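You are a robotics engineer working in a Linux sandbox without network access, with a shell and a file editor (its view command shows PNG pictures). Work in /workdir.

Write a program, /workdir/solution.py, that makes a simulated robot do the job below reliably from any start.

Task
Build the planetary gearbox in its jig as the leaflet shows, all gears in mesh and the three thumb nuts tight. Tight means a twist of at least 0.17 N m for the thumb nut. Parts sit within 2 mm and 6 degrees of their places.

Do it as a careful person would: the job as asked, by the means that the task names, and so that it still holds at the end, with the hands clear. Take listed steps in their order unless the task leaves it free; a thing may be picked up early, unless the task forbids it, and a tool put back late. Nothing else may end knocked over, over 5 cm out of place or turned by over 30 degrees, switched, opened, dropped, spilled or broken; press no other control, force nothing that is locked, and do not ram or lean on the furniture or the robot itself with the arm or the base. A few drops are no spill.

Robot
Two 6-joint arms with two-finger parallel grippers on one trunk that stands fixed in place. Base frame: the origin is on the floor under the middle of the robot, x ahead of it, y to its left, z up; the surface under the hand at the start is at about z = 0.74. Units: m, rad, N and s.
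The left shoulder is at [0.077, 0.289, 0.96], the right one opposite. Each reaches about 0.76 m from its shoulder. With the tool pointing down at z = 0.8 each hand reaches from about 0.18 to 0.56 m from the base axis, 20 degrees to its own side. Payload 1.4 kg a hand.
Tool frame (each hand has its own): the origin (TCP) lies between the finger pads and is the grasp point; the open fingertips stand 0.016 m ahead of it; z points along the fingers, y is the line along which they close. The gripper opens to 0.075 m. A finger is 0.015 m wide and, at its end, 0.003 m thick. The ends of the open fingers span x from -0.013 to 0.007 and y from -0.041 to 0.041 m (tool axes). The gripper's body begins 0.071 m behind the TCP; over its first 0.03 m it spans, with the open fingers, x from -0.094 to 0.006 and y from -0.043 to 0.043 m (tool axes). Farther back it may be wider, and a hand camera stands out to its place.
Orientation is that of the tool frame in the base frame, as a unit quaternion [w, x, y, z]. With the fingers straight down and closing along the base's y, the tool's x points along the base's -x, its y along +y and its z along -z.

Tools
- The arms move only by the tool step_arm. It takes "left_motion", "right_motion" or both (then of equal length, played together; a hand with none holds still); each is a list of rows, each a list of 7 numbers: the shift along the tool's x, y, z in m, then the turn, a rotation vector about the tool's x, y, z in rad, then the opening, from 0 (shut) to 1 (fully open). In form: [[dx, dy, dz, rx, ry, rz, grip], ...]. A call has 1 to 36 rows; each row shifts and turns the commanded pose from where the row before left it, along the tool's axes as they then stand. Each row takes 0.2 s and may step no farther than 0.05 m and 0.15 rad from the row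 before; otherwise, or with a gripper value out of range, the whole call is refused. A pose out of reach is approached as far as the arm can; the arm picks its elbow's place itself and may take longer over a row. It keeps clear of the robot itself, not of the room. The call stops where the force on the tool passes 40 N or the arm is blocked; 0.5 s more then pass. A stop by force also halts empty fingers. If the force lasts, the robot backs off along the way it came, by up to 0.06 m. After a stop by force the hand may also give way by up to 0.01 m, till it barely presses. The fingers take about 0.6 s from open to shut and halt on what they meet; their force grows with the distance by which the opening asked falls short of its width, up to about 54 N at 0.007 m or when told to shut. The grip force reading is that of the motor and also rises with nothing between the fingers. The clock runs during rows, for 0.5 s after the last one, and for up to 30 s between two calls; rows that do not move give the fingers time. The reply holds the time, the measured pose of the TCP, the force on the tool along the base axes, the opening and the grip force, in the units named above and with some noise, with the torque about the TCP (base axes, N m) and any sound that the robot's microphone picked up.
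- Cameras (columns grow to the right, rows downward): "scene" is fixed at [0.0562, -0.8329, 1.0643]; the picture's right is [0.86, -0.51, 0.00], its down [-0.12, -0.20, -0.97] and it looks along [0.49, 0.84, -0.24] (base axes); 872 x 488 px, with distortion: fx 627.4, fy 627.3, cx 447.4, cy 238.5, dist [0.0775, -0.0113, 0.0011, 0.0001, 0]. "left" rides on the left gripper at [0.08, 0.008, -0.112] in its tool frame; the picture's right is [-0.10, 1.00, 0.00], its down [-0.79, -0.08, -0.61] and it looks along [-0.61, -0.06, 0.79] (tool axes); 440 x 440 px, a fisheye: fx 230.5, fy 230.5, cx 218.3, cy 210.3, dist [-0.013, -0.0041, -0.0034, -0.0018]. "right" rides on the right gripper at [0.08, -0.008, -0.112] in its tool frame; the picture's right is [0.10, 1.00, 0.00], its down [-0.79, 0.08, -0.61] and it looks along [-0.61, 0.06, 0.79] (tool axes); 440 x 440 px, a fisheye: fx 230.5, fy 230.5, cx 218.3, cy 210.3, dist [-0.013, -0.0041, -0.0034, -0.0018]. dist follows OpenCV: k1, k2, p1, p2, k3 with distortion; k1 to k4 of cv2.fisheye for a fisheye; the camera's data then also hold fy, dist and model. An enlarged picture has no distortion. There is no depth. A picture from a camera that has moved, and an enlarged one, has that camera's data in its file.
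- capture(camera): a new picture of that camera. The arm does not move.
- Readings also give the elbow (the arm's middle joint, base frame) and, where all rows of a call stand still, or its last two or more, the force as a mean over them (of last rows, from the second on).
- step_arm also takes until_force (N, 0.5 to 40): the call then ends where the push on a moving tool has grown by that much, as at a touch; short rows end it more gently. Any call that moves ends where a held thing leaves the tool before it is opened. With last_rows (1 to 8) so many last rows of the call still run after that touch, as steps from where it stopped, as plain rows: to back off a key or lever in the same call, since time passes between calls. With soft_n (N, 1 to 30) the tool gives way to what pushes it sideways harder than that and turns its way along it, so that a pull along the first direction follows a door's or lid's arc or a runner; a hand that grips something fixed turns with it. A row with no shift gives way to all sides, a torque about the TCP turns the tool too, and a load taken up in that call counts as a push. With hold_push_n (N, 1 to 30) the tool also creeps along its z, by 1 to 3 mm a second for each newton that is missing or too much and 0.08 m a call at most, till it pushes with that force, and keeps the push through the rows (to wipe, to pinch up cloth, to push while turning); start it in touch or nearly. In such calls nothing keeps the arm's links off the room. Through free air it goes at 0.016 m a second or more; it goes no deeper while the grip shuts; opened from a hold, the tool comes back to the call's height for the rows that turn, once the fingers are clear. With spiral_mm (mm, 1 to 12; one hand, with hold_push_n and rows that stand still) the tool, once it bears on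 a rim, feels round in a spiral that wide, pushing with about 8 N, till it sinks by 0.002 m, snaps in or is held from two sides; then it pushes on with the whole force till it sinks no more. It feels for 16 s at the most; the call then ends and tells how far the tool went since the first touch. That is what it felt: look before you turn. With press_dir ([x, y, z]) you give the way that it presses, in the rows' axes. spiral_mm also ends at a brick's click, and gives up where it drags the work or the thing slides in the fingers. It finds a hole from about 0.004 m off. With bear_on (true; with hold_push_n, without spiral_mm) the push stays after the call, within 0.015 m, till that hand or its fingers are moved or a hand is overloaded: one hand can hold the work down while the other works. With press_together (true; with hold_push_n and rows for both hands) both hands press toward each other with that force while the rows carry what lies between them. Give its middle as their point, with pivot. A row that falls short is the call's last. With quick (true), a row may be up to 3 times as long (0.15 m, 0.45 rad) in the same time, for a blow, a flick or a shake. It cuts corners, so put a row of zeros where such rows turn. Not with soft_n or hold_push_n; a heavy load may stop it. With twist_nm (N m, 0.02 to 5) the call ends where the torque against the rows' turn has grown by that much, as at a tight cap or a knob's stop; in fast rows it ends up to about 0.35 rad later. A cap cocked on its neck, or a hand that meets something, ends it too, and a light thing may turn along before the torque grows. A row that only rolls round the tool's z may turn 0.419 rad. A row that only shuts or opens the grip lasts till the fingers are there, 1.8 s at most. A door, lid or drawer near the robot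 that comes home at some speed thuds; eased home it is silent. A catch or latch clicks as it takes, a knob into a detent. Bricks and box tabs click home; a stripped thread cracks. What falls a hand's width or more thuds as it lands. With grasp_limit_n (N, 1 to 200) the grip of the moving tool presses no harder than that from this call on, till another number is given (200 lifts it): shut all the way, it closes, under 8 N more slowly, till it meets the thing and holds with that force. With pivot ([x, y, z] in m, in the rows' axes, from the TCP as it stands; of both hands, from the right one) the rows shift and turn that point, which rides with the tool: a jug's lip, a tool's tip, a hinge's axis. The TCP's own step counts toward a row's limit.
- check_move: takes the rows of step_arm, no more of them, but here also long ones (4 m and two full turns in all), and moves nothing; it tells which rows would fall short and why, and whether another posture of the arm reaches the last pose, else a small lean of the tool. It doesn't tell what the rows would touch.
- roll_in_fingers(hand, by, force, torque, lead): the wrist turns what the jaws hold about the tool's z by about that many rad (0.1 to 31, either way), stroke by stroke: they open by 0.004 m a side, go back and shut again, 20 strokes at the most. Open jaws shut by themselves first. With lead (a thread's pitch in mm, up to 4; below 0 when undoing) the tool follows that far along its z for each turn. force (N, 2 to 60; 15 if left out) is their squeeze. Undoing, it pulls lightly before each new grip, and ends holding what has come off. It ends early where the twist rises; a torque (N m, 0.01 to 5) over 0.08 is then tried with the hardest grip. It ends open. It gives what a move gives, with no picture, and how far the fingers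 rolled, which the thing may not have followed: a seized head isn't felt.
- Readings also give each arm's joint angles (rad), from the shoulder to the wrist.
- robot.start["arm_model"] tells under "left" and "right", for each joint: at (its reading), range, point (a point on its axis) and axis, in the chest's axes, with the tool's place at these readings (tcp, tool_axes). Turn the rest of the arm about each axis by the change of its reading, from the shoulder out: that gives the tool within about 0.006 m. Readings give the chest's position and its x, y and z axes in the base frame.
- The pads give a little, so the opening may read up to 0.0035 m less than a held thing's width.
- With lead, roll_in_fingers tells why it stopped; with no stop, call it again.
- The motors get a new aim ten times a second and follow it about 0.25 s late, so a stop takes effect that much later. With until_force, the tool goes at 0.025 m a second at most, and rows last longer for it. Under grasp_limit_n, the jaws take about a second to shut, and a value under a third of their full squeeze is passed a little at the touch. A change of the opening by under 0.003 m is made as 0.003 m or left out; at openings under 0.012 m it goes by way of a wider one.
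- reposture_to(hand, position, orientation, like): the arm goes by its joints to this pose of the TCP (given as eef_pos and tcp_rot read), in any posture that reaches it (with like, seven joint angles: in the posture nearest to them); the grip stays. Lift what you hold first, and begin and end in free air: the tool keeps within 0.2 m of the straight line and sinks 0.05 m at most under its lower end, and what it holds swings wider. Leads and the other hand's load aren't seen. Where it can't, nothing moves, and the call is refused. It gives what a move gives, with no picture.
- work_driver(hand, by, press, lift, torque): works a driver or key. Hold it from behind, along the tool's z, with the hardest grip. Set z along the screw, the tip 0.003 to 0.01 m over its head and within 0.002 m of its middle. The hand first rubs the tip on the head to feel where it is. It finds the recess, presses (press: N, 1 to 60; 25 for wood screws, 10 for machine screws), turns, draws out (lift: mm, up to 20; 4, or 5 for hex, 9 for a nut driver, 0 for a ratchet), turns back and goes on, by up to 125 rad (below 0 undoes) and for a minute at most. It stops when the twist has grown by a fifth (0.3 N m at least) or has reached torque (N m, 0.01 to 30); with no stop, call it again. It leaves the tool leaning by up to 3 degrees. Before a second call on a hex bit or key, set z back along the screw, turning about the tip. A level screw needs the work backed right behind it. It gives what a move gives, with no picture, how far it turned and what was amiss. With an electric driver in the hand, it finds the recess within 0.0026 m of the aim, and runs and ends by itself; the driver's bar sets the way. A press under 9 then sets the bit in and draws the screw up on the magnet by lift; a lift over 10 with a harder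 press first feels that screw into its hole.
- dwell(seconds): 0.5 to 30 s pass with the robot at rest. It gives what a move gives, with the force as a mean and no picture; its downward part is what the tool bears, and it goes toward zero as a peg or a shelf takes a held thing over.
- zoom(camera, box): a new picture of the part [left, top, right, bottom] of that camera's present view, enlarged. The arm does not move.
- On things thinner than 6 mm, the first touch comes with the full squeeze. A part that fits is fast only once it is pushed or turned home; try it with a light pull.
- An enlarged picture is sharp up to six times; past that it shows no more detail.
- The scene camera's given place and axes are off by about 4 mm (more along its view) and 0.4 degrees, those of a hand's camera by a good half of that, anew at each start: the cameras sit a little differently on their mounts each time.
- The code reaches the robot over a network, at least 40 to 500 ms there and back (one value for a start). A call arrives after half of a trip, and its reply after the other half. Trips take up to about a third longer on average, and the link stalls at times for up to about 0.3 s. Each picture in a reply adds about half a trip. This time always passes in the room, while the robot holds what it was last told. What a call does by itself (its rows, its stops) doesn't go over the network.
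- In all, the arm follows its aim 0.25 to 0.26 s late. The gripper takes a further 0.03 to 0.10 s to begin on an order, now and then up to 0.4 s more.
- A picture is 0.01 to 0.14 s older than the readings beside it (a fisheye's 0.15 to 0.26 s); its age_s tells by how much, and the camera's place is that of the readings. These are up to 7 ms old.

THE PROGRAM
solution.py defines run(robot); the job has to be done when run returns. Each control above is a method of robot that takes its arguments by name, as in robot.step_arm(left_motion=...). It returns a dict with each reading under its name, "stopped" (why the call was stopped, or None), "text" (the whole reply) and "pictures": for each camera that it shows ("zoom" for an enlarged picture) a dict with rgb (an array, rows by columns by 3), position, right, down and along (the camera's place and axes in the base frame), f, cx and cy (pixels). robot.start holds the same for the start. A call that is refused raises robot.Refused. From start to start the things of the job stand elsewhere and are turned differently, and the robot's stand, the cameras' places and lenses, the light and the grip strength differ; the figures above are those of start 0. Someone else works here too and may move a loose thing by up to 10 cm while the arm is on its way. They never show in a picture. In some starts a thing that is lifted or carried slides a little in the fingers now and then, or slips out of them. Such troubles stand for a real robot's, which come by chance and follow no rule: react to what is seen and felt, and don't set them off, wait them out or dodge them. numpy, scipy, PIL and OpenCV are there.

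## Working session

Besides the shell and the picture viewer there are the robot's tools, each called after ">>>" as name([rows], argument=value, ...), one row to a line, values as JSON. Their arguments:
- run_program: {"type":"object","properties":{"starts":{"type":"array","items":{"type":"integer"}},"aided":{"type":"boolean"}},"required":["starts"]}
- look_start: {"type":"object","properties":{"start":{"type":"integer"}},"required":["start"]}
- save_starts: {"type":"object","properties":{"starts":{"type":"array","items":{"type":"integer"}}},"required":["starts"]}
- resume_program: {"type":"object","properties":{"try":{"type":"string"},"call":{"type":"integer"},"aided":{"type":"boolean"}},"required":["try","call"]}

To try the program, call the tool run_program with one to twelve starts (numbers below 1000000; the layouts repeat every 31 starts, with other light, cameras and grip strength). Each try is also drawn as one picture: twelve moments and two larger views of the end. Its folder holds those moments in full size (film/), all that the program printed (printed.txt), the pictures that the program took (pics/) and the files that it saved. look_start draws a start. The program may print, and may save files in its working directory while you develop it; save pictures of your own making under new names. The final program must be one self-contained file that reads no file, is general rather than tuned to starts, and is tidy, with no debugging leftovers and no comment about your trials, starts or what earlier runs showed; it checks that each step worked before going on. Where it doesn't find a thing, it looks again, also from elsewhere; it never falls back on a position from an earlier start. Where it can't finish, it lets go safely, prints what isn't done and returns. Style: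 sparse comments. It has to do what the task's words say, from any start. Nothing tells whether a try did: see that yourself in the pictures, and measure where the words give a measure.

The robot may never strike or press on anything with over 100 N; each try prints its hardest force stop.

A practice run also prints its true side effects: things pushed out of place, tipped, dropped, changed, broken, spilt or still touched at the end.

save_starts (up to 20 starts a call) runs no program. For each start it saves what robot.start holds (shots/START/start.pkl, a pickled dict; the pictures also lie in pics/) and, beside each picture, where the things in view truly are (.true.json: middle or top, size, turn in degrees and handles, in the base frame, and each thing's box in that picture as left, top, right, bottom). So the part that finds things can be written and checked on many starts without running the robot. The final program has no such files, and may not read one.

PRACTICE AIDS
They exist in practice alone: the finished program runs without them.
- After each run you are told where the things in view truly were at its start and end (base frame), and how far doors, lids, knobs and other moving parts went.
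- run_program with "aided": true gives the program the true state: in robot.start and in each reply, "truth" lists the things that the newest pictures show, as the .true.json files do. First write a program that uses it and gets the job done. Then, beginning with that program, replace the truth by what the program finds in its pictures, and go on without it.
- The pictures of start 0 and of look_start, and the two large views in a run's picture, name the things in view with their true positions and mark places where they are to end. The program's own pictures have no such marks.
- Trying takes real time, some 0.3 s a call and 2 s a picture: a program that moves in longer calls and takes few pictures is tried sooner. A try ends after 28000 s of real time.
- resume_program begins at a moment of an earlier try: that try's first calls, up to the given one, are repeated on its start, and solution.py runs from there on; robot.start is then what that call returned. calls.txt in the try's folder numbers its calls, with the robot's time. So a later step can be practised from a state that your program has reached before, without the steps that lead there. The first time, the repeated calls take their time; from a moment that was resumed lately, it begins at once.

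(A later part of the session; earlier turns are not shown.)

```bash
cd /workdir; cat src/c_parts.py; cat dev/hook.py; cat dev/exp9.py dev/exp11.py; cat dev/tq.sh
```

```text
# ---------------------------------------------------------------- the kit

TABLE, BOARD, PLATE = 0.740, 0.754, 0.778
BOARD_SIZE = 0.135, 0.35      # half its depth and half its width
TABLE_EDGE = -0.222           # from the jig's middle
THIRDS = np.arange(3) * 120 * DEG
STUD_CIRCLE, PIN_CIRCLE = 52, 24
STUD_TOP = 54 * MM


def teeth(full, end, count, height, chamfer):
    turns = np.arange(count) * 2 * np.pi / count
    return [capped((mirrored(end, a), 0), (mirrored(full, a), chamfer), (mirrored(full, a), height - chamfer),
                   (mirrored(end, a), height)) for a in turns]


def gear(height):
    full = [(8.8, 1.38), (10.75, 1.6), (11.96, 1.36), (13.6, 0.47)]
    end = [(8.8, 0.8), (10.25, 0.58), (11.26, 0.43), (12.53, 0.24)]
    return teeth(full, end, 12, height, 1.2) + [holed(circle(9.54), polygon(3.11, 12, 24), 0.7, height)]


def hexagon(apothem, z0, z1, chamfer):
    outline = circle(apothem / np.cos(30 * DEG), 6, phase=30 * DEG)
    return capped((outline, z0), (outline, z1 - chamfer), (outline * (1 - chamfer / apothem), z1))


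def carrier_arms():
    return [s for a in THIRDS for s in (slab(mirrored([(8.5, 6), (27.5, 6), (30.5, 3)], a), 0, 4.45),
                                        pin(3, 3, 16.2, 1.15, polar(PIN_CIRCLE, a)))]


def eyes(height):
    return [s for a in THIRDS for s in (
        holed(circle(8, 16, polar(STUD_CIRCLE, a), a), polygon(3.3, 8, 16, polar(STUD_CIRCLE, a), a), 0.85, height),
        box(42, 47, -5.6, 5.6, 0, height, turn=a))]


def ring_solids(height=19.3):
    outer, root = (circle(r, 36, phase=5 * DEG) for r in (44.6, 38.45))
    return (teeth([(34.36, 0.72), (39, 2.07)], [(35.5, 0.2), (39, 1.2)], 36, height, 1.45) + eyes(height)
            + [solid((root, 0), (outer, 0), (outer, height), (root, height))])


def nut_solids():
    knob, core = circle(1, 84) * (11.92 + 0.58 * np.cos(np.arange(84) * np.pi / 3))[:, None], circle(4.3, 84)
    return [solid((core, 4.1), (knob, 4.1), (knob, 14), (core, 14)),
            turned([(4.3, 0), (7.3, 0), (7.3, 5), (4.3, 5)]),
            turned([(3.9, -0.05), (4.4, -0.05), (4.4, 14.05), (3.9, 14.05), (3.2, 13.3), (3.2, 0.7)], skin='brass'),
            turned([(3.15, 0.9), (3.5, 0.9), (3.5, 13.1), (3.15, 13.1)], skin='steel')]


def base_solids():
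    square = circle(1, 48)
    square *= 62 / np.abs(square).max(1, keepdims=True)
    bore = [(circle(r, 48), z) for r, z in ((14.7, 0), (14.15, -0.6), (14.15, -6), (7.8, -6), (7.8, -23.7))]
    blocks = [box(*xy, -23.7, -15.3, turn=k * 90 * DEG) for k in range(4)
              for xy in ((62.3, 70.2, 48.4, 70.2), (48.4, 62.8, 62.3, 70.2))]
    studs = [pin(2.8, 0, STUD_TOP / MM, 1, polar(STUD_CIRCLE, a)) for a in THIRDS]
    return [solid((square, -23.7), (square, 0), *bore)] + blocks + studs


class Grip:
    """Where two pads can hold a part: the middle, the closing line, the width and the heights they touch."""

    def __init__(self, at, angle, width, low, high, cost=0.0):
        self.at, self.angle, self.cost = np.array(at) * MM, angle * DEG, cost
        self.width, self.low, self.high = width * MM, low * MM, high * MM


class Kind:
    """A sort of part. It looks the same order times in a turn, and rights itself from a tilt of steady degrees."""

    def __init__(self, name, colour, solids, order, grips, steady, flips=False):
        self.name, self.colour, self.mesh, self.order, self.grips = name, colour, Mesh(solids), order, grips
        self.steady = steady * DEG
        self.colours = {skin: shade for skin, shade in (('body', colour), ('brass', 'brass')) if skin in self.mesh.skins}
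        self.bottom, self.top = self.mesh.points[:, 2].min(), self.mesh.points[:, 2].max()
        self.turns = spin(2 * np.pi * np.arange(order) / order)
        self.flips, self.over = flips, pose(rot(EX * np.pi), EZ * self.top)
        self.symmetries = np.concatenate([self.turns, self.turns @ self.over]) if flips else self.turns
        self.cloud = self.mesh.surface(1 * MM)
        self.grasps = self.aspects = None

    def upward(self, T):
        return T @ self.over if self.flips and T[2, 2] < 0 else T


def across(at, angle, *sizes, **cost):
    return [Grip(at, angle + half, *sizes, **cost) for half in (0, 180)]


def all_round(at, angles, *sizes, **cost):
    return [Grip(at, angle, *sizes, **cost) for angle in angles]


def carrier_grips(by_one_arm, by_two_pins):
    return (across((9.25, 0), 0, 42.5, 0, 4.45) + across((6, 10.4), -30, 47.6, 4.45, 15, cost=by_two_pins)
            + across((17, 0), 90, 12, 0, 4.45, cost=by_one_arm) + all_round((PIN_CIRCLE, 0), range(0, 360, 30), 6, 4.45, 15.4, cost=5))


BASE = Mesh(base_solids())
STANDS = Mesh([pin(radius, -24, height - 24, 0.3, at) for at, radius, height in (
    ((-26, -112), 6, 5), ((73, -150), 9.5, 21), ((-15, -198), 10, 10), ((-15, -198), 4.5, 18),
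    ((60.5, -283), 11.5, 11.3), ((60.5, -283), 4.5, 19.3))])
BEARING = Kind('bearing', 'blue', [
    turned([(12.5, 0), (13.5, 0), (14, 0.5), (14, 7.5), (13.5, 8), (12.5, 8)], skin='steel', n=36),
    turned([(6.7, 0), (8.4, 0), (8.4, 8), (6.7, 8), (6.05, 7.35), (6.05, 0.65)], skin='steel', n=36),
    turned([(8.2, 0.2), (12.7, 0.2), (12.7, 7.8), (8.2, 7.8)], n=36)], 24, [Grip((0, 0), 0, 28, 0, 8)], 50, flips=True)
OUTPUT_CARRIER = Kind('output carrier', 'green', carrier_arms() + [
    slab(circle(12, 20), 0, 4.45), pin(2.5, 3, 14.75, 1.1),
    turned([(0, -20), (4.9, -20), (5.9, -19), (5.9, 1), (0, 1)])], 3,
    carrier_grips(3, 6) + all_round((0, 0), range(0, 120, 20), 5, 4.45, 14)
    + all_round((0, 0), range(0, 120, 20), 11.8, -19, 0, cost=0.5), 50)
MIDDLE_SUN = Kind('middle sun', 'yellow', gear(13) + [hexagon(6, 9, 18, 0.8), pin(2.5, 17, 28, 1)], 6,
                  [Grip((0, 0), a, 26.5, 0, 13) for a in (15, 45)], 42)
PLANET = Kind('planet', 'orange', gear(12), 12, [Grip((0, 0), 15, 26.5, 0, 12)], 48, flips=True)
RING = Kind('ring', 'blue', ring_solids(), 3,
            [g for a in range(20, 101, 10) for g in across(polar(39.5, a * DEG), a, 10.2, 0, 19.3)], 25, flips=True)
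MIDDLE_CARRIER = Kind('middle carrier', 'white', carrier_arms() + [holed(circle(12), polygon(6.17, 6, 24), 0.8, 4.45)], 3,
                      carrier_grips(0.5, 0.5), 30)
INPUT_SUN = Kind('input sun', 'red', gear(13) + [pin(6.05, 9, 21.4, 0.3, skin='body'), hexagon(5, 20, 32, 1)], 6,
                 [Grip((0, 0), a, 26.5, 0, 13) for a in (15, 45)] + [Grip((0, 0), 0, 10, 21.4, 31, cost=1.0)], 38)
SPIDER = Kind('spider', 'teal', eyes(5.5) + [holed(circle(14.6), polygon(6.3, 12, 24), 0.9, 5.5)]
              + [box(10, 44.5, -7, 7, 0, 5.5, turn=a) for a in THIRDS], 3,
              [g for r in (22, 27, 33) for g in across((r, 0), 90, 14, 0, 5.5, cost=r / 30)], 25, flips=True)
NUT = Kind('thumb nut', 'black', nut_solids(), 14, [Grip((0, 0), 180 / 14, 24.2, 4.1, 14)], 30)
CRANK = Kind('crank', 'purple', [
    holed(circle(10.5, phase=30 * DEG), polygon(5.2, 6, 24, phase=30 * DEG), 0.8, 10),
    slab(mirrored([(8, 6.5), (32.1, 6.5), (36.1, 3.1)]), 0, 6.4), pin(6.27, 5, 29, 1.8, (29, 0), 'body')], 1,
    across((0, 0), 90, 21, 0, 10) + across((16, 0), 90, 13, 0, 6.4, cost=0.5)
    + [g for a in range(0, 180, 20) for g in across((29, 0), a, 12.5, 8, 27, cost=1.5)], 22)
KIT = {BEARING: 1, OUTPUT_CARRIER: 1, MIDDLE_SUN: 1, PLANET: 6, RING: 2, MIDDLE_CARRIER: 1, INPUT_SUN: 1,
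       SPIDER: 1, NUT: 3, CRANK: 1}


class Part:
    def __init__(self, kind, T):
        self.kind, self.mesh, self.T = kind, kind.mesh, T

    @property
    def middle(self):
        return apply(self.T, self.mesh.middle)


# ---------------------------------------------------------------- the hand's shape, in tool axes

SPAN = 0.075
FINGER = [(-58, -90, 4.2, 27.8, 20), (-40, -60, 3.2, 20.3, 14), (-27, -45, 2.4, 14.8, 8),
          (-9.3, -29.6, 1.4, 7.4, 5), (6, -14.5, 0.55, 4.6, 3.5), (16, -3.2, 0, 2.9, 2.9)]


def finger_solids(width):
    """FINGER lists, for each z: the back edge's x, the inner face's y, and the outer y in front and behind."""
    sections = [(np.array([(back, inner), (6.5, inner), (6.5, front), (back, behind)]) + (0, width / MM / 2), z)
                for z, back, inner, front, behind in FINGER]
    return [capped(*sections), capped(*[(o[::-1] * (1, -1), z) for o, z in sections])]


PALM = Mesh([box(-98, 9, -66, 66, -84, -57), pin(40, -215, -80, 1, (-44, 0))])
CAMERA_POD = Mesh([box(66, 102, -24, 24, -136, -96)])

# ---- development hooks
import pickle, time, os, sys, functools, traceback
NOW=[0.0]; LOG=[]; TRUTH=[]; CALLS=[0]; T0=time.time()
START=int(os.environ.get('MOCK_START') or (os.getcwd().split('start')[-1] if 'start' in os.getcwd() else 0))
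def fmt(x):
    if isinstance(x,np.ndarray): return '['+' '.join('%.1f'%v for v in x.ravel())+']'
    if isinstance(x,(float,np.floating)): return '%.2f'%x
    return str(x)
def say(*a):
    with open('trace.txt','a') as f: print('[%6.1f #%d r%d]'%(NOW[0],CALLS[0],time.time()-T0),*[fmt(x) for x in a],file=f)
np.set_printoptions(suppress=True,linewidth=200)
def wrap_(cls,name):
    def deco(f):
        orig=getattr(cls,name)
        setattr(cls,name,lambda *a,**k: f(orig,*a,**k))
    return deco
@wrap_(Arm,'take')
def _(o,self,reply):
    o(self,reply); NOW[0]=reply['time']
    LOG.append((NOW[0],self.name,self.read,getattr(self,'aim',None),self.force,self.torque,self.width,self.joints))
    if reply['stopped']: say('STOP',reply['stopped'][:130])
    extra=[l[:200] for l in reply['text'].split('\n') if l and l!=reply['stopped'] and not l.startswith(('time','left_','right_','chest','left joints allow','right joints allow'))]
    if extra: say('TEXT',extra)
def slim(v): return {k:x for k,x in v.__dict__.items() if k not in('soft','hand','colours')}
def mm6(d): return np.r_[d[:3]*1e3,d[3:]/DEG]
KNOWN=[]; BENCH=[None]
def watch(things):
    for t in things:
        if 'centre' not in t: continue
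        if t['name']=='ring gear' and t['centre'][2]>0.78 and t.get('tilt',0)<2: continue
        c=np.array(t['centre']); same=[k for k in KNOWN if k['name']==t['name']]
        near=min(same,key=lambda k:norm(np.array(k['centre'])-c),default=None)
        d=norm(np.array(near['centre'])-c) if near else 9
        if d<2.2*MM and abs(near.get('tilt',0)-t.get('tilt',0))<3: continue
        if BENCH[0] and any(a.load and norm(apply(a.pose@a.in_hand,a.load.mesh.middle)-c)<0.014 for a in BENCH[0].arms): continue
        if d<0.012 or (near and len(same)>={'planet gear':6,'ring gear':2,'thumb nut':3}.get(t['name'],1) and 'planet' not in t['name'] and 'nut' not in t['name']): KNOWN.remove(near)
        KNOWN.append(t)
        if BENCH[0] and NOW[0]>60: say('    TRUE',t['name'],apply(inv(BENCH[0].jig),c)*1e3,'yaw %.0f'%wrap(t.get('yaw',0)-yaw_of(BENCH[0].jig)/DEG,360),'tilt',t.get('tilt'))
@wrap_(Bench,'__init__')
def _(o,self,robot): o(self,robot); BENCH[0]=self
class Spy:
    def __init__(s,r): s.r=r; s.start=r.start; s.Refused=r.Refused; TRUTH[:]=r.start.get('truth',[]); watch(TRUTH)
    def __getattr__(s,n):
        f=getattr(s.r,n)
        def g(**k):
            r=f(**k); CALLS[0]+=1
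            if r.get('truth'): TRUTH[:]=r['truth']; watch(r['truth'])
            return r
        return g
NV=[0]; LASTVIEW=[None]
def keep(tag,view,bodies=(),**extra):
    os.makedirs('v',exist_ok=True); NV[0]+=1; name='v/%03d_%s'%(NV[0],tag.replace(' ','_'))
    d=slim(view); d['rgb']=cv2.imencode('.png',view.rgb,[cv2.IMWRITE_PNG_COMPRESSION,1])[1]
    names={id(k.mesh):k.name for k in KIT}; names[id(BASE)]='base'
    pickle.dump(dict(d,bodies=[(names[id(m)],T) for m,T in bodies],time=NOW[0],truth=list(TRUTH),**extra),open(name+'.pkl','wb'))
    return NV[0]
@wrap_(Arm,'look')
def _(o,self,*a):
    v=o(self,*a); v.arm=self.name; v.width=self.width; LASTVIEW[0]=v; return v
MATCHED=[None]; _match=match
def match(*a):
    MATCHED[0]=_match(*a); return MATCHED[0]
def stack(b): return [(p.kind.name,p.T) for p in b.built]
@wrap_(Scout,'identify')
def _(o,self,arm,view,kind,*a,**k):
    r=o(self,arm,view,kind,*a,**k); b=r or MATCHED[0][0]
    n=keep('id '+kind.name,view,[(kind.mesh,b.T)],ok=bool(r),jig=self.jig,built=stack(self))
    say('identify v%d'%n,kind.name,'OK' if r else 'no','edge',b.score,'col',b.colour,'n %d'%b.count,'tilt %.0f'%(tilt_of(b.T)/DEG),apply(inv(self.jig),apply(b.T,kind.mesh.middle))*1e3,'low %.1f'%(apply(b.T,kind.mesh.points)[:,2].min()*1e3))
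    return r
@wrap_(Scout,'scan')
def _(o,self,middle,*a):
    v=o(self,middle,*a); n=keep('scan',v,[(p.mesh,p.T) for p in self.loose],jig=self.jig); say('scan v%d'%n,apply(inv(self.jig),middle)*1e3); return v
KINDS={k.name:k for k in KIT}
def checkpoint(b,tag):
    P=lambda L:[(p.kind.name,p.T) for p in L]
    pickle.dump(dict(jig=b.jig,loose=P(b.loose),built=P(b.built),clutter=b.clutter,arms=[(a.errors,a.seat,a.given_mount,a.lens) for a in b.arms],
        more=[(a.aim,a.opening,None,a.load and a.load.kind.name,a.in_hand) for a in b.arms],calls=CALLS[0],start=dict(b.robot.start),nv=NV[0]),open('state_%s.pkl'%tag,'wb'))
    say('CHECKPOINT',tag,CALLS[0])
def restore(robot,path,cls):
    S=pickle.load(open('/workdir/runs/'+os.environ.get('MOCK_STATE',path),'rb')); robot.start=S['start']; CALLS[0]=S['calls']
    b=cls(robot); b.jig=S['jig']; b.lay_ground(); b.clutter=S['clutter']
    b.loose=[Part(KINDS[n],T) for n,T in S['loose']]; b.built=[Part(KINDS[n],T) for n,T in S.get('built',[])]
    r=robot.dwell(seconds=0.5)
    for k,a in enumerate(b.arms):
        a.errors,a.seat,a.given_mount,a.lens=S['arms'][k]; a.take(r); a.aim=a.read; a.opening=a.width
        if 'more' in S:
            a.aim,a.opening,_,n,a.in_hand=S['more'][k]; a.load=n and Part(KINDS[n],np.eye(4))
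    return b
@wrap_(Handler,'check_load')
def _(o,self,arm,side=None):
    before=arm.in_hand; r=o(self,arm,side); best=MATCHED[0][0]
    n=keep('held '+arm.load.kind.name,LASTVIEW[0],[(arm.load.mesh,best.T)],jig=self.jig,built=stack(self))
    say('held v%d'%n,arm.load.kind.name,'edge',best.score,'width %.1f'%(arm.width*1e3),'change',mm6(between(before,arm.in_hand)))
    return r
FITS=[]; _fit=fit
def fit(*a):
    f=_fit(*a); FITS.append(f); del FITS[:-8]; return f
_ranged=ranged
def ranged(view,side,mesh,T,cover):
    R=_ranged(view,side,mesh,T,cover); best=max(FITS[-5:],key=lambda f:f.score-8*norm((f.T-T)[:3,3]))
    sight,other=(unit(apply(T,mesh.middle)-v.T[:3,3]) for v in (view,side)); d=apply(best.T,mesh.middle)-apply(T,mesh.middle)
    n=keep('side',side,[(mesh,best.T)],mono=T,cover=cover.clip(0,9).astype(np.float16),eye=view.T)
    say(' ranged v%d'%n,'no' if R is T else 'by %.1f'%((R-T)[:3,3]@sight*1e3),'edge',best.score,'n %d'%best.count,'miss %.1f'%(d@unit(np.cross(sight,other))*1e3),'angle %.0f'%(np.arccos(sight@other)/DEG)); return R
@wrap_(Bench,'observe')
def _(o,self,arm):
    r=o(self,arm)
    if not r: say(' NO SIDE VIEW')
    return r
@wrap_(Builder,'on_course')
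def _(o,self,arm,target):
    r=o(self,arm,target); say(' on course' if r else ' OFF COURSE',mm6(between(target,nearest_twin(arm.load.kind,inv(self.jig)@arm.pose@arm.in_hand,target)))); return r
@wrap_(Arm,'approach')
def _(o,self,T):
    c=CALLS[0]; o(self,T); say(' approach',mm6(between(T,self.pose)),'calls',CALLS[0]-c)
@wrap_(Arm,'orbit')
def _(o,self,centre,angle,*a,**k):
    y=self.pose; o(self,centre,angle,*a,**k)
    if angle<0: say(' orbit %.0f got %.0f'%(angle/DEG,wrap(yaw_of(self.pose@inv(y))-angle)/DEG+angle/DEG),mm6(between(self.goal,self.pose))[:3],'F',self.force,'twist %.3f'%(self.torque+np.cross(self.pose[:3,3]-centre,self.force))[2],'w %.1f'%(self.width*1e3))
@wrap_(Stroke,'turn')
def _(o,self,to,**k):
    arm=self.arm; h=self.heading; o(self,to,**k)
    if to<h and arm.opening==0 and not arm.pending: say(' orbit %.0f got %.0f'%((to-h)/DEG,(self.heading-h)/DEG),mm6(between(self.tool(self.heading),arm.pose))[:3],'F',arm.force,'twist %.3f'%(arm.torque+np.cross(arm.pose[:3,3]-self.axis(self.heading),arm.force))[2],'w %.1f'%(arm.width*1e3),*(['drift',(self.places-self.places[3])[:3]*1e3] if not hasattr(self,'told') else [])); self.told=1
@wrap_(Stroke,'tighten')
def _(o,self,*a):
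    r=o(self,*a); say('TIGHT' if r else 'NOT TIGHT'); return r
@wrap_(Fitter,'best_stroke')
def _(o,self,nut):
    r=o(self,nut); say('SCREW',r.arm.name,'pitch %.0f'%(np.arccos(-r.hold[2,2])/DEG),'range %.0f %.0f'%(r.first/DEG,r.last/DEG),nut.T[:3,3]*1e3); return r
@wrap_(Bench,'fit_jig')
def _(o,self,arm,view,*a):
    f=o(self,arm,view,*a); n=keep('jig',view,[(BASE,f.T)]+[(p.mesh,f.T@p.T) for p in self.built])
    say('jig v%d'%n,'edge',f.score,'n %d'%f.count,'change',mm6(between(self.jig,f.T))); return f
@wrap_(Bench,'track_jig')
def _(o,self,arm,view):
    T=o(self,arm,view); f=max(FITS[-3:],key=lambda f:f.score); n=keep('jig',view,[(BASE,f.T if T is None else T)]+[(p.mesh,(f.T if T is None else T)@p.T) for p in self.built])
    d=None if T is None else mm6(between(self.jig,T))
    say('NO JIG v%d'%n if T is None else 'JIG JUMP v%d'%n if norm(d[:3])>6 else 'jig v%d'%n,'edge',f.score,'n %d'%f.count,'change',d); return T
@wrap_(Handler,'clutch')
def _(o,self,part):
    r=o(self,part); say('CLUTCH',part.kind.name,r[0]); return r
@wrap_(Builder,'review')
def _(o,self,arm,side):
    o(self,arm,side); S=sum(self.stage(),[])
    if S:
        n=keep('review',LASTVIEW[0],[(p.mesh,self.jig@p.T) for p in self.built],jig=self.jig)
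        say('review v%d'%n,*['%s %s'%(p.kind.name[:8],fmt(np.r_[p.T[:3,3]*1e3,yaw_of(p.T)/DEG])) for p in S])
@wrap_(Builder,'mesh_error')
def _(o,self):
    e=o(self); say('mesh error',e/DEG); return e
@wrap_(Handler,'pick')
def _(o,self,arm,part,hold,width):
    T=part.T@hold; say('PICK',part.kind.name,arm.name,'lean %.0f'%(np.arccos(-T[2,2])/DEG),'in part %.0f'%(np.arccos(-abs(hold[2,2]) if part.kind.flips and hold[2,3]<0 else -hold[2,2])/DEG),'tilt %.0f'%(tilt_of(part.T)/DEG),'w',width*1e3,'slack',arm.slack(T))
    try: r=o(self,arm,part,hold,width)
    except Trouble: say(' NOT PICKED','width %.1f'%(arm.width*1e3)); raise
    say(' picked' if r else ' NOT PICKED','width %.1f'%(arm.width*1e3),mm6(between(part.T@hold,arm.pose)),arm.force); return r
@wrap_(Arm,'lower')
def _(o,self,T,*a):
    s=mm6(between(T,self.pose)); h=o(self,T,*a); say(' lower',s,'->',mm6(between(T,self.pose)),'F',self.force); return h
@wrap_(Builder,'wiggle')
def _(o,self,arm,P,r):
    o(self,arm,P,r); say(' WIGGLE',r*1e3,mm6(between(P@inv(arm.in_hand),arm.pose)),'F',arm.force)
@wrap_(Builder,'choose')
def _(o,self,arm,step,*a):
    g,d=o(self,arm,step,*a); T=self.jig@g@inv(arm.in_hand)
    say(' goal',np.r_[g[:3,3]*1e3,yaw_of(step.kind.upward(g))/DEG],'drop',d*1e3,'lean %.0f'%(np.arccos(-T[2,2])/DEG),'slack',arm.slack(T)); return g,d
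@wrap_(Builder,'confirm')
def _(o,self,arm,step,part,goal):
    r=o(self,arm,step,part,goal); T=nearest_twin(part.kind,inv(self.jig)@PLACED[0],goal)
    say('PLACED' if r else 'MISPLACED',part.kind.name,mm6(between(goal,T))); return r
PLACED=[None]
@wrap_(Handler,'placed')
def _(o,*a):
    PLACED[0]=o(*a); return PLACED[0]
@wrap_(Handler,'set_down')
def _(o,self,arm,*a):
    say('SET DOWN',arm.load.kind.name); return o(self,arm,*a)
@wrap_(Handler,'release')
def _(o,self,arm):
    say(' release tilt %.0f'%(tilt_of(arm.load.kind.upward(arm.pose@arm.in_hand))/DEG),'lean %.0f'%(np.arccos(-arm.pose[2,2])/DEG)); return o(self,arm)
@wrap_(Fitter,'attempt')
def _(o,self,step,*a):
    if NOW[0]>2700: raise Defeat('dev time cap')
    try: return o(self,step,*a)
    except Trouble as e: say('TROUBLE',e); raise
    except ValueError: say('CRASH caught',traceback.format_exc()); raise
@wrap_(Fitter,'gauge')
def _(o,self,arm,nut):
    r=o(self,arm,nut); b=max(FITS[-6:],key=lambda f:f.score); n=keep('nut',LASTVIEW[0],[(NUT.mesh,b.T)],jig=self.jig); T=inv(self.jig)@b.T
    say('NUT v%d'%n,b.score,'z %.2f'%(T[2,3]*1e3),(T-nut.T)[:2,3]*1e3,'tilt %.1f'%(tilt_of(T)/DEG),'jig',self.jig[:2,3]*1e3); return r
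@wrap_(Builder,'put_in')
def _(o,self,step):
    i=len(self.built); say('=== STEP',i,step.kind.name); o(self,step); checkpoint(self,str(i))
@wrap_(Scout,'survey')
def _(o,self,kinds,near=None):
    say('SURVEY',[k.name for k in kinds] if kinds is not KIT else 'all'); o(self,kinds,near); say('lacking',[(k.name,self.lacking(k)) for k in KIT if self.lacking(k)])
    if kinds is KIT: checkpoint(self,'s')
real_run=run
def guarded(f,robot):
    try: f(Spy(robot))
    except Exception:
        say('CRASH',traceback.format_exc()); print(traceback.format_exc()[-600:])
    pickle.dump(LOG,open('log.pkl','wb')); say('END cpu',time.process_time())
def main(robot):
    if 'MOCK_STATE' not in os.environ: return real_run(robot)
    b=restore(robot,'',Fitter)
    for step in STEPS[len(b.built):int(os.environ.get('UPTO',99))]: b.put_in(step)
    stand_back(b)
def run(robot): guarded(main,robot)
def main(robot):
    b=restore(robot,'023_start0/state_15.pkl',Fitter)
    for step in STEPS[len(b.built):]: b.put_in(step)
    stand_back(b)
def run(robot): guarded(main,robot)
#!/bin/bash
# tq.sh RUN FROM [n] [skip]: compact trace; X = regex to drop
sed -n "/$2/,\$p" /workdir/runs/$1/trace.txt | grep -v -E "TRUE ring|^\[.*\] jig v|CHECKPOINT| ranged | review | approach |review v${X:+|$X}" | sed -E 's/^\[ *([0-9]+)\.[0-9] #([0-9]+) r([0-9]+)\]/\1/; s/thumb nut/nut/; s/STOP stopped in row ([0-9]+) \((left|right) hand\): (.{0,30}).*/STOP r\1 \3/; s/is not where it was thought to be/lost/; s/identify/id/; s/ +/ /g' | cut -c1-${W:-130} | tail -n +${4:-1} | head -${3:-60}
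```

```bash
cd /workdir; ls runs | tail -30; X="TRUE|lower|jig v" dev/tq.sh 027_start132 "=== STEP 17" 130
```

```text
022_start6
022_start9
023_start0
023_start12
023_start13
023_start14
023_start15
023_start16
023_start17
023_start21
023_start24
023_start4
023_start5
023_start7
024_start0
025_start0
026_start0
027_start124
027_start126
027_start132
027_start142
027_start143
027_start144
027_start146
027_start150
027_start151
027_start152
027_start153
027_start154
028_start150
1982 === STEP 17 crank
1982 CLUTCH crank 4.48
1982 PICK crank right lean 0 in part 91 tilt 91 w 30.00 slack 0.73
1986 TEXT ['stops so far: 1, the hardest at 40 N']
1986 id v531 crank OK edge 0.60 col 0.88 n 247 tilt 92 [-163.0 -295.7 -29.5] low 741.0
1990 TEXT ['stops so far: 1, the hardest at 40 N']
1992 TEXT ['stops so far: 1, the hardest at 40 N']
1993 TEXT ['stops so far: 1, the hardest at 40 N']
1995 TEXT ['stops so far: 1, the hardest at 40 N']
1995 picked width 9.6 [0.4 -0.8 -0.4 0.0 -0.0 0.0] [0.2 0.5 0.2]
1995 SET DOWN crank
1997 TEXT ['stops so far: 1, the hardest at 40 N']
1997 held v532 crank edge 0.59 width 9.6 change [4.1 8.3 -0.4 -0.2 0.2 0.6]
2002 TEXT ['stops so far: 1, the hardest at 40 N']
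2002 held v533 crank edge 0.59 width 9.6 change [-0.4 0.5 0.5 -2.4 -0.3 -1.1]
2005 STOP r4 the force on the tool changed 
2005 TEXT ['stops so far: 1, the hardest at 40 N']
2005 release tilt 89 lean 9
2008 TEXT ['stops so far: 1, the hardest at 40 N']
2008 id v534 crank OK edge 0.62 col 0.92 n 226 tilt 93 [-87.7 -119.7 -15.9] low 753.6
2008 CLUTCH crank 5.19
2008 PICK crank right lean 7 in part 93 tilt 93 w 32.00 slack 0.81
2013 TEXT ['stops so far: 1, the hardest at 40 N']
2013 id v535 crank OK edge 0.54 col 0.94 n 266 tilt 93 [-89.1 -119.0 -15.7] low 753.8
2017 TEXT ['stops so far: 1, the hardest at 40 N']
2018 TEXT ['stops so far: 1, the hardest at 40 N']
2019 TEXT ['stops so far: 1, the hardest at 40 N']
2020 TEXT ['stops so far: 1, the hardest at 40 N']
2023 TEXT ['stops so far: 1, the hardest at 40 N']
2023 picked width 9.4 [0.8 0.6 -0.4 -0.1 -0.3 -0.0] [-0.3 0.2 0.8]
2023 SET DOWN crank
2025 TEXT ['stops so far: 1, the hardest at 40 N']
2025 held v536 crank edge 0.52 width 9.4 change [0.6 9.7 0.6 -1.0 1.3 -0.4]
2033 TEXT ['stops so far: 1, the hardest at 40 N']
2033 held v537 crank edge 0.63 width 9.4 change [0.2 -0.1 -0.4 0.1 0.1 0.1]
2036 STOP r4 the force on the tool changed 
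2036 TEXT ['stops so far: 1, the hardest at 40 N']
2036 release tilt 92 lean 23
2038 TEXT ['stops so far: 1, the hardest at 40 N']
2038 id v538 crank OK edge 0.70 col 0.88 n 215 tilt 93 [-88.5 -114.0 -15.3] low 754.3
2038 CLUTCH crank 5.22
2038 PICK crank right lean 14 in part 98 tilt 93 w 32.00 slack 0.95
2048 TEXT ['stops so far: 1, the hardest at 40 N']
2048 id v539 crank OK edge 0.50 col 0.88 n 327 tilt 92 [-89.6 -116.4 -15.9] low 753.7
2051 TEXT ['stops so far: 1, the hardest at 40 N']
2053 TEXT ['stops so far: 1, the hardest at 40 N']
2055 TEXT ['stops so far: 1, the hardest at 40 N']
2055 picked width 9.3 [0.1 0.2 0.5 -0.1 0.0 0.1] [1.9 1.1 4.0]
2055 SET DOWN crank
2057 TEXT ['stops so far: 1, the hardest at 40 N']
2057 held v540 crank edge 0.62 width 9.3 change [-3.3 3.4 1.5 9.4 -0.9 21.0]
2063 TEXT ['stops so far: 1, the hardest at 40 N']
2063 held v541 crank edge 0.69 width 9.3 change [-0.0 0.0 0.0 -0.1 -0.2 0.1]
2065 TEXT ['stops so far: 1, the hardest at 40 N']
2067 STOP r1 the force on the tool changed 
2067 TEXT ['stops so far: 1, the hardest at 40 N']
2067 release tilt 89 lean 9
2069 TEXT ['stops so far: 1, the hardest at 40 N']
2069 id v542 crank OK edge 0.63 col 0.96 n 170 tilt 91 [-88.4 -120.3 -15.5] low 754.3
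2069 CLUTCH crank 5.29
2069 PICK crank right lean 14 in part 93 tilt 91 w 32.00 slack 1.02
2074 TEXT ['stops so far: 1, the hardest at 40 N']
2074 id v543 crank OK edge 0.68 col 0.94 n 192 tilt 91 [-88.4 -121.0 -15.5] low 754.3
2078 TEXT ['stops so far: 1, the hardest at 40 N']
2079 TEXT ['stops so far: 1, the hardest at 40 N']
2080 TEXT ['stops so far: 1, the hardest at 40 N']
2083 TEXT ['stops so far: 1, the hardest at 40 N']
2083 picked width 9.3 [0.4 0.7 -0.3 0.1 -0.2 0.1] [2.9 0.4 3.1]
2083 SET DOWN crank
2085 TEXT ['stops so far: 1, the hardest at 40 N']
2085 held v544 crank edge 0.73 width 9.3 change [-3.6 -4.0 1.7 3.6 0.2 8.4]
2091 TEXT ['stops so far: 1, the hardest at 40 N']
2091 held v545 crank edge 0.61 width 9.3 change [0.0 0.0 -0.0 -0.1 -0.2 0.0]
2093 TEXT ['stops so far: 1, the hardest at 40 N']
2095 STOP r1 the force on the tool changed 
2095 TEXT ['stops so far: 1, the hardest at 40 N']
2095 release tilt 90 lean 21
2098 TEXT ['stops so far: 1, the hardest at 40 N']
2098 id v546 crank OK edge 0.58 col 0.90 n 174 tilt 91 [-90.8 -119.7 -15.2] low 754.5
2098 CLUTCH crank 4.85
2098 PICK crank right lean nan in part 91 tilt 91 w 32.00 slack 0.57
2107 TEXT ['stops so far: 1, the hardest at 40 N']
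2107 id v547 crank OK edge 0.55 col 0.94 n 300 tilt 91 [-89.3 -121.8 -15.8] low 753.7
2111 TEXT ['stops so far: 1, the hardest at 40 N']
2112 TEXT ['stops so far: 1, the hardest at 40 N']
2113 TEXT ['stops so far: 1, the hardest at 40 N']
2116 TEXT ['stops so far: 1, the hardest at 40 N']
2116 picked width 9.6 [0.4 1.0 -1.2 -0.2 -0.1 0.0] [-0.7 -0.5 0.7]
2116 SET DOWN crank
2118 TEXT ['stops so far: 1, the hardest at 40 N']
2118 held v548 crank edge 0.49 width 9.6 change [11.4 -0.9 23.8 5.8 49.3 17.9]
2126 TEXT ['stops so far: 1, the hardest at 40 N']
2126 held v549 crank edge 0.49 width 9.6 change [-1.1 0.7 -0.5 -0.7 -1.9 -1.1]
2128 TEXT ['stops so far: 1, the hardest at 40 N']
2128 release tilt 89 lean 35
2131 TEXT ['stops so far: 1, the hardest at 40 N']
2131 id v550 crank OK edge 0.70 col 0.94 n 190 tilt 91 [-87.2 -122.4 -14.2] low 755.3
2131 CLUTCH crank 4.60
2131 PICK crank right lean 0 in part 91 tilt 91 w 30.00 slack 0.44
2142 TEXT ['stops so far: 1, the hardest at 40 N']
2142 id v551 crank OK edge 0.67 col 0.92 n 250 tilt 92 [-88.2 -118.2 -15.5] low 754.0
2145 TEXT ['stops so far: 1, the hardest at 40 N']
2147 TEXT ['stops so far: 1, the hardest at 40 N']
2150 TEXT ['stops so far: 1, the hardest at 40 N']
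2150 picked width 9.4 [-0.6 0.6 0.5 0.1 0.2 0.1] [-3.6 -1.2 1.5]
2150 SET DOWN crank
2152 TEXT ['stops so far: 1, the hardest at 40 N']
2152 held v552 crank edge 0.57 width 9.4 change [-3.5 -9.3 1.5 0.7 -1.9 1.9]
2162 TEXT ['stops so far: 1, the hardest at 40 N']
2162 held v553 crank edge 0.61 width 9.4 change [0.1 0.1 -0.3 -0.1 0.5 0.1]
2165 TEXT ['stops so far: 1, the hardest at 40 N']
2166 TEXT ['stops so far: 1, the hardest at 40 N']
2166 release tilt 91 lean 29
2169 TEXT ['stops so far: 1, the hardest at 40 N']
2169 id v554 crank OK edge 0.71 col 0.94 n 142 tilt 92 [-90.0 -120.2 -16.2] low 753.4
2169 CLUTCH crank 5.42
2169 PICK crank right lean 14 in part 92 tilt 92 w 30.00 slack 0.90
2174 TEXT ['stops so far: 1, the hardest at 40 N']
2174 id v555 crank OK edge 0.63 col 0.95 n 223 tilt 92 [-90.7 -120.9 -15.9] low 753.7
2178 TEXT ['stops so far: 1, the hardest at 40 N']
2180 TEXT ['stops so far: 1, the hardest at 40 N']
2182 TEXT ['stops so far: 1, the hardest at 40 N']
2182 picked width 9.3 [0.4 0.1 0.5 0.1 0.0 0.0] [0.4 0.0 -0.4]
2182 SET DOWN crank
2184 TEXT ['stops so far: 1, the hardest at 40 N']
2184 held v556 crank edge 0.63 width 9.3 change [-1.1 -9.7 0.2 2.7 -0.5 -0.6]
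2193 TEXT ['stops so far: 1, the hardest at 40 N']
2193 held v557 crank edge 0.70 width 9.3 change [-0.4 0.1 0.6 0.2 -0.3 0.3]
2195 TEXT ['stops so far: 1, the hardest at 40 N']
2196 TEXT ['stops so far: 1, the hardest at 40 N']
```

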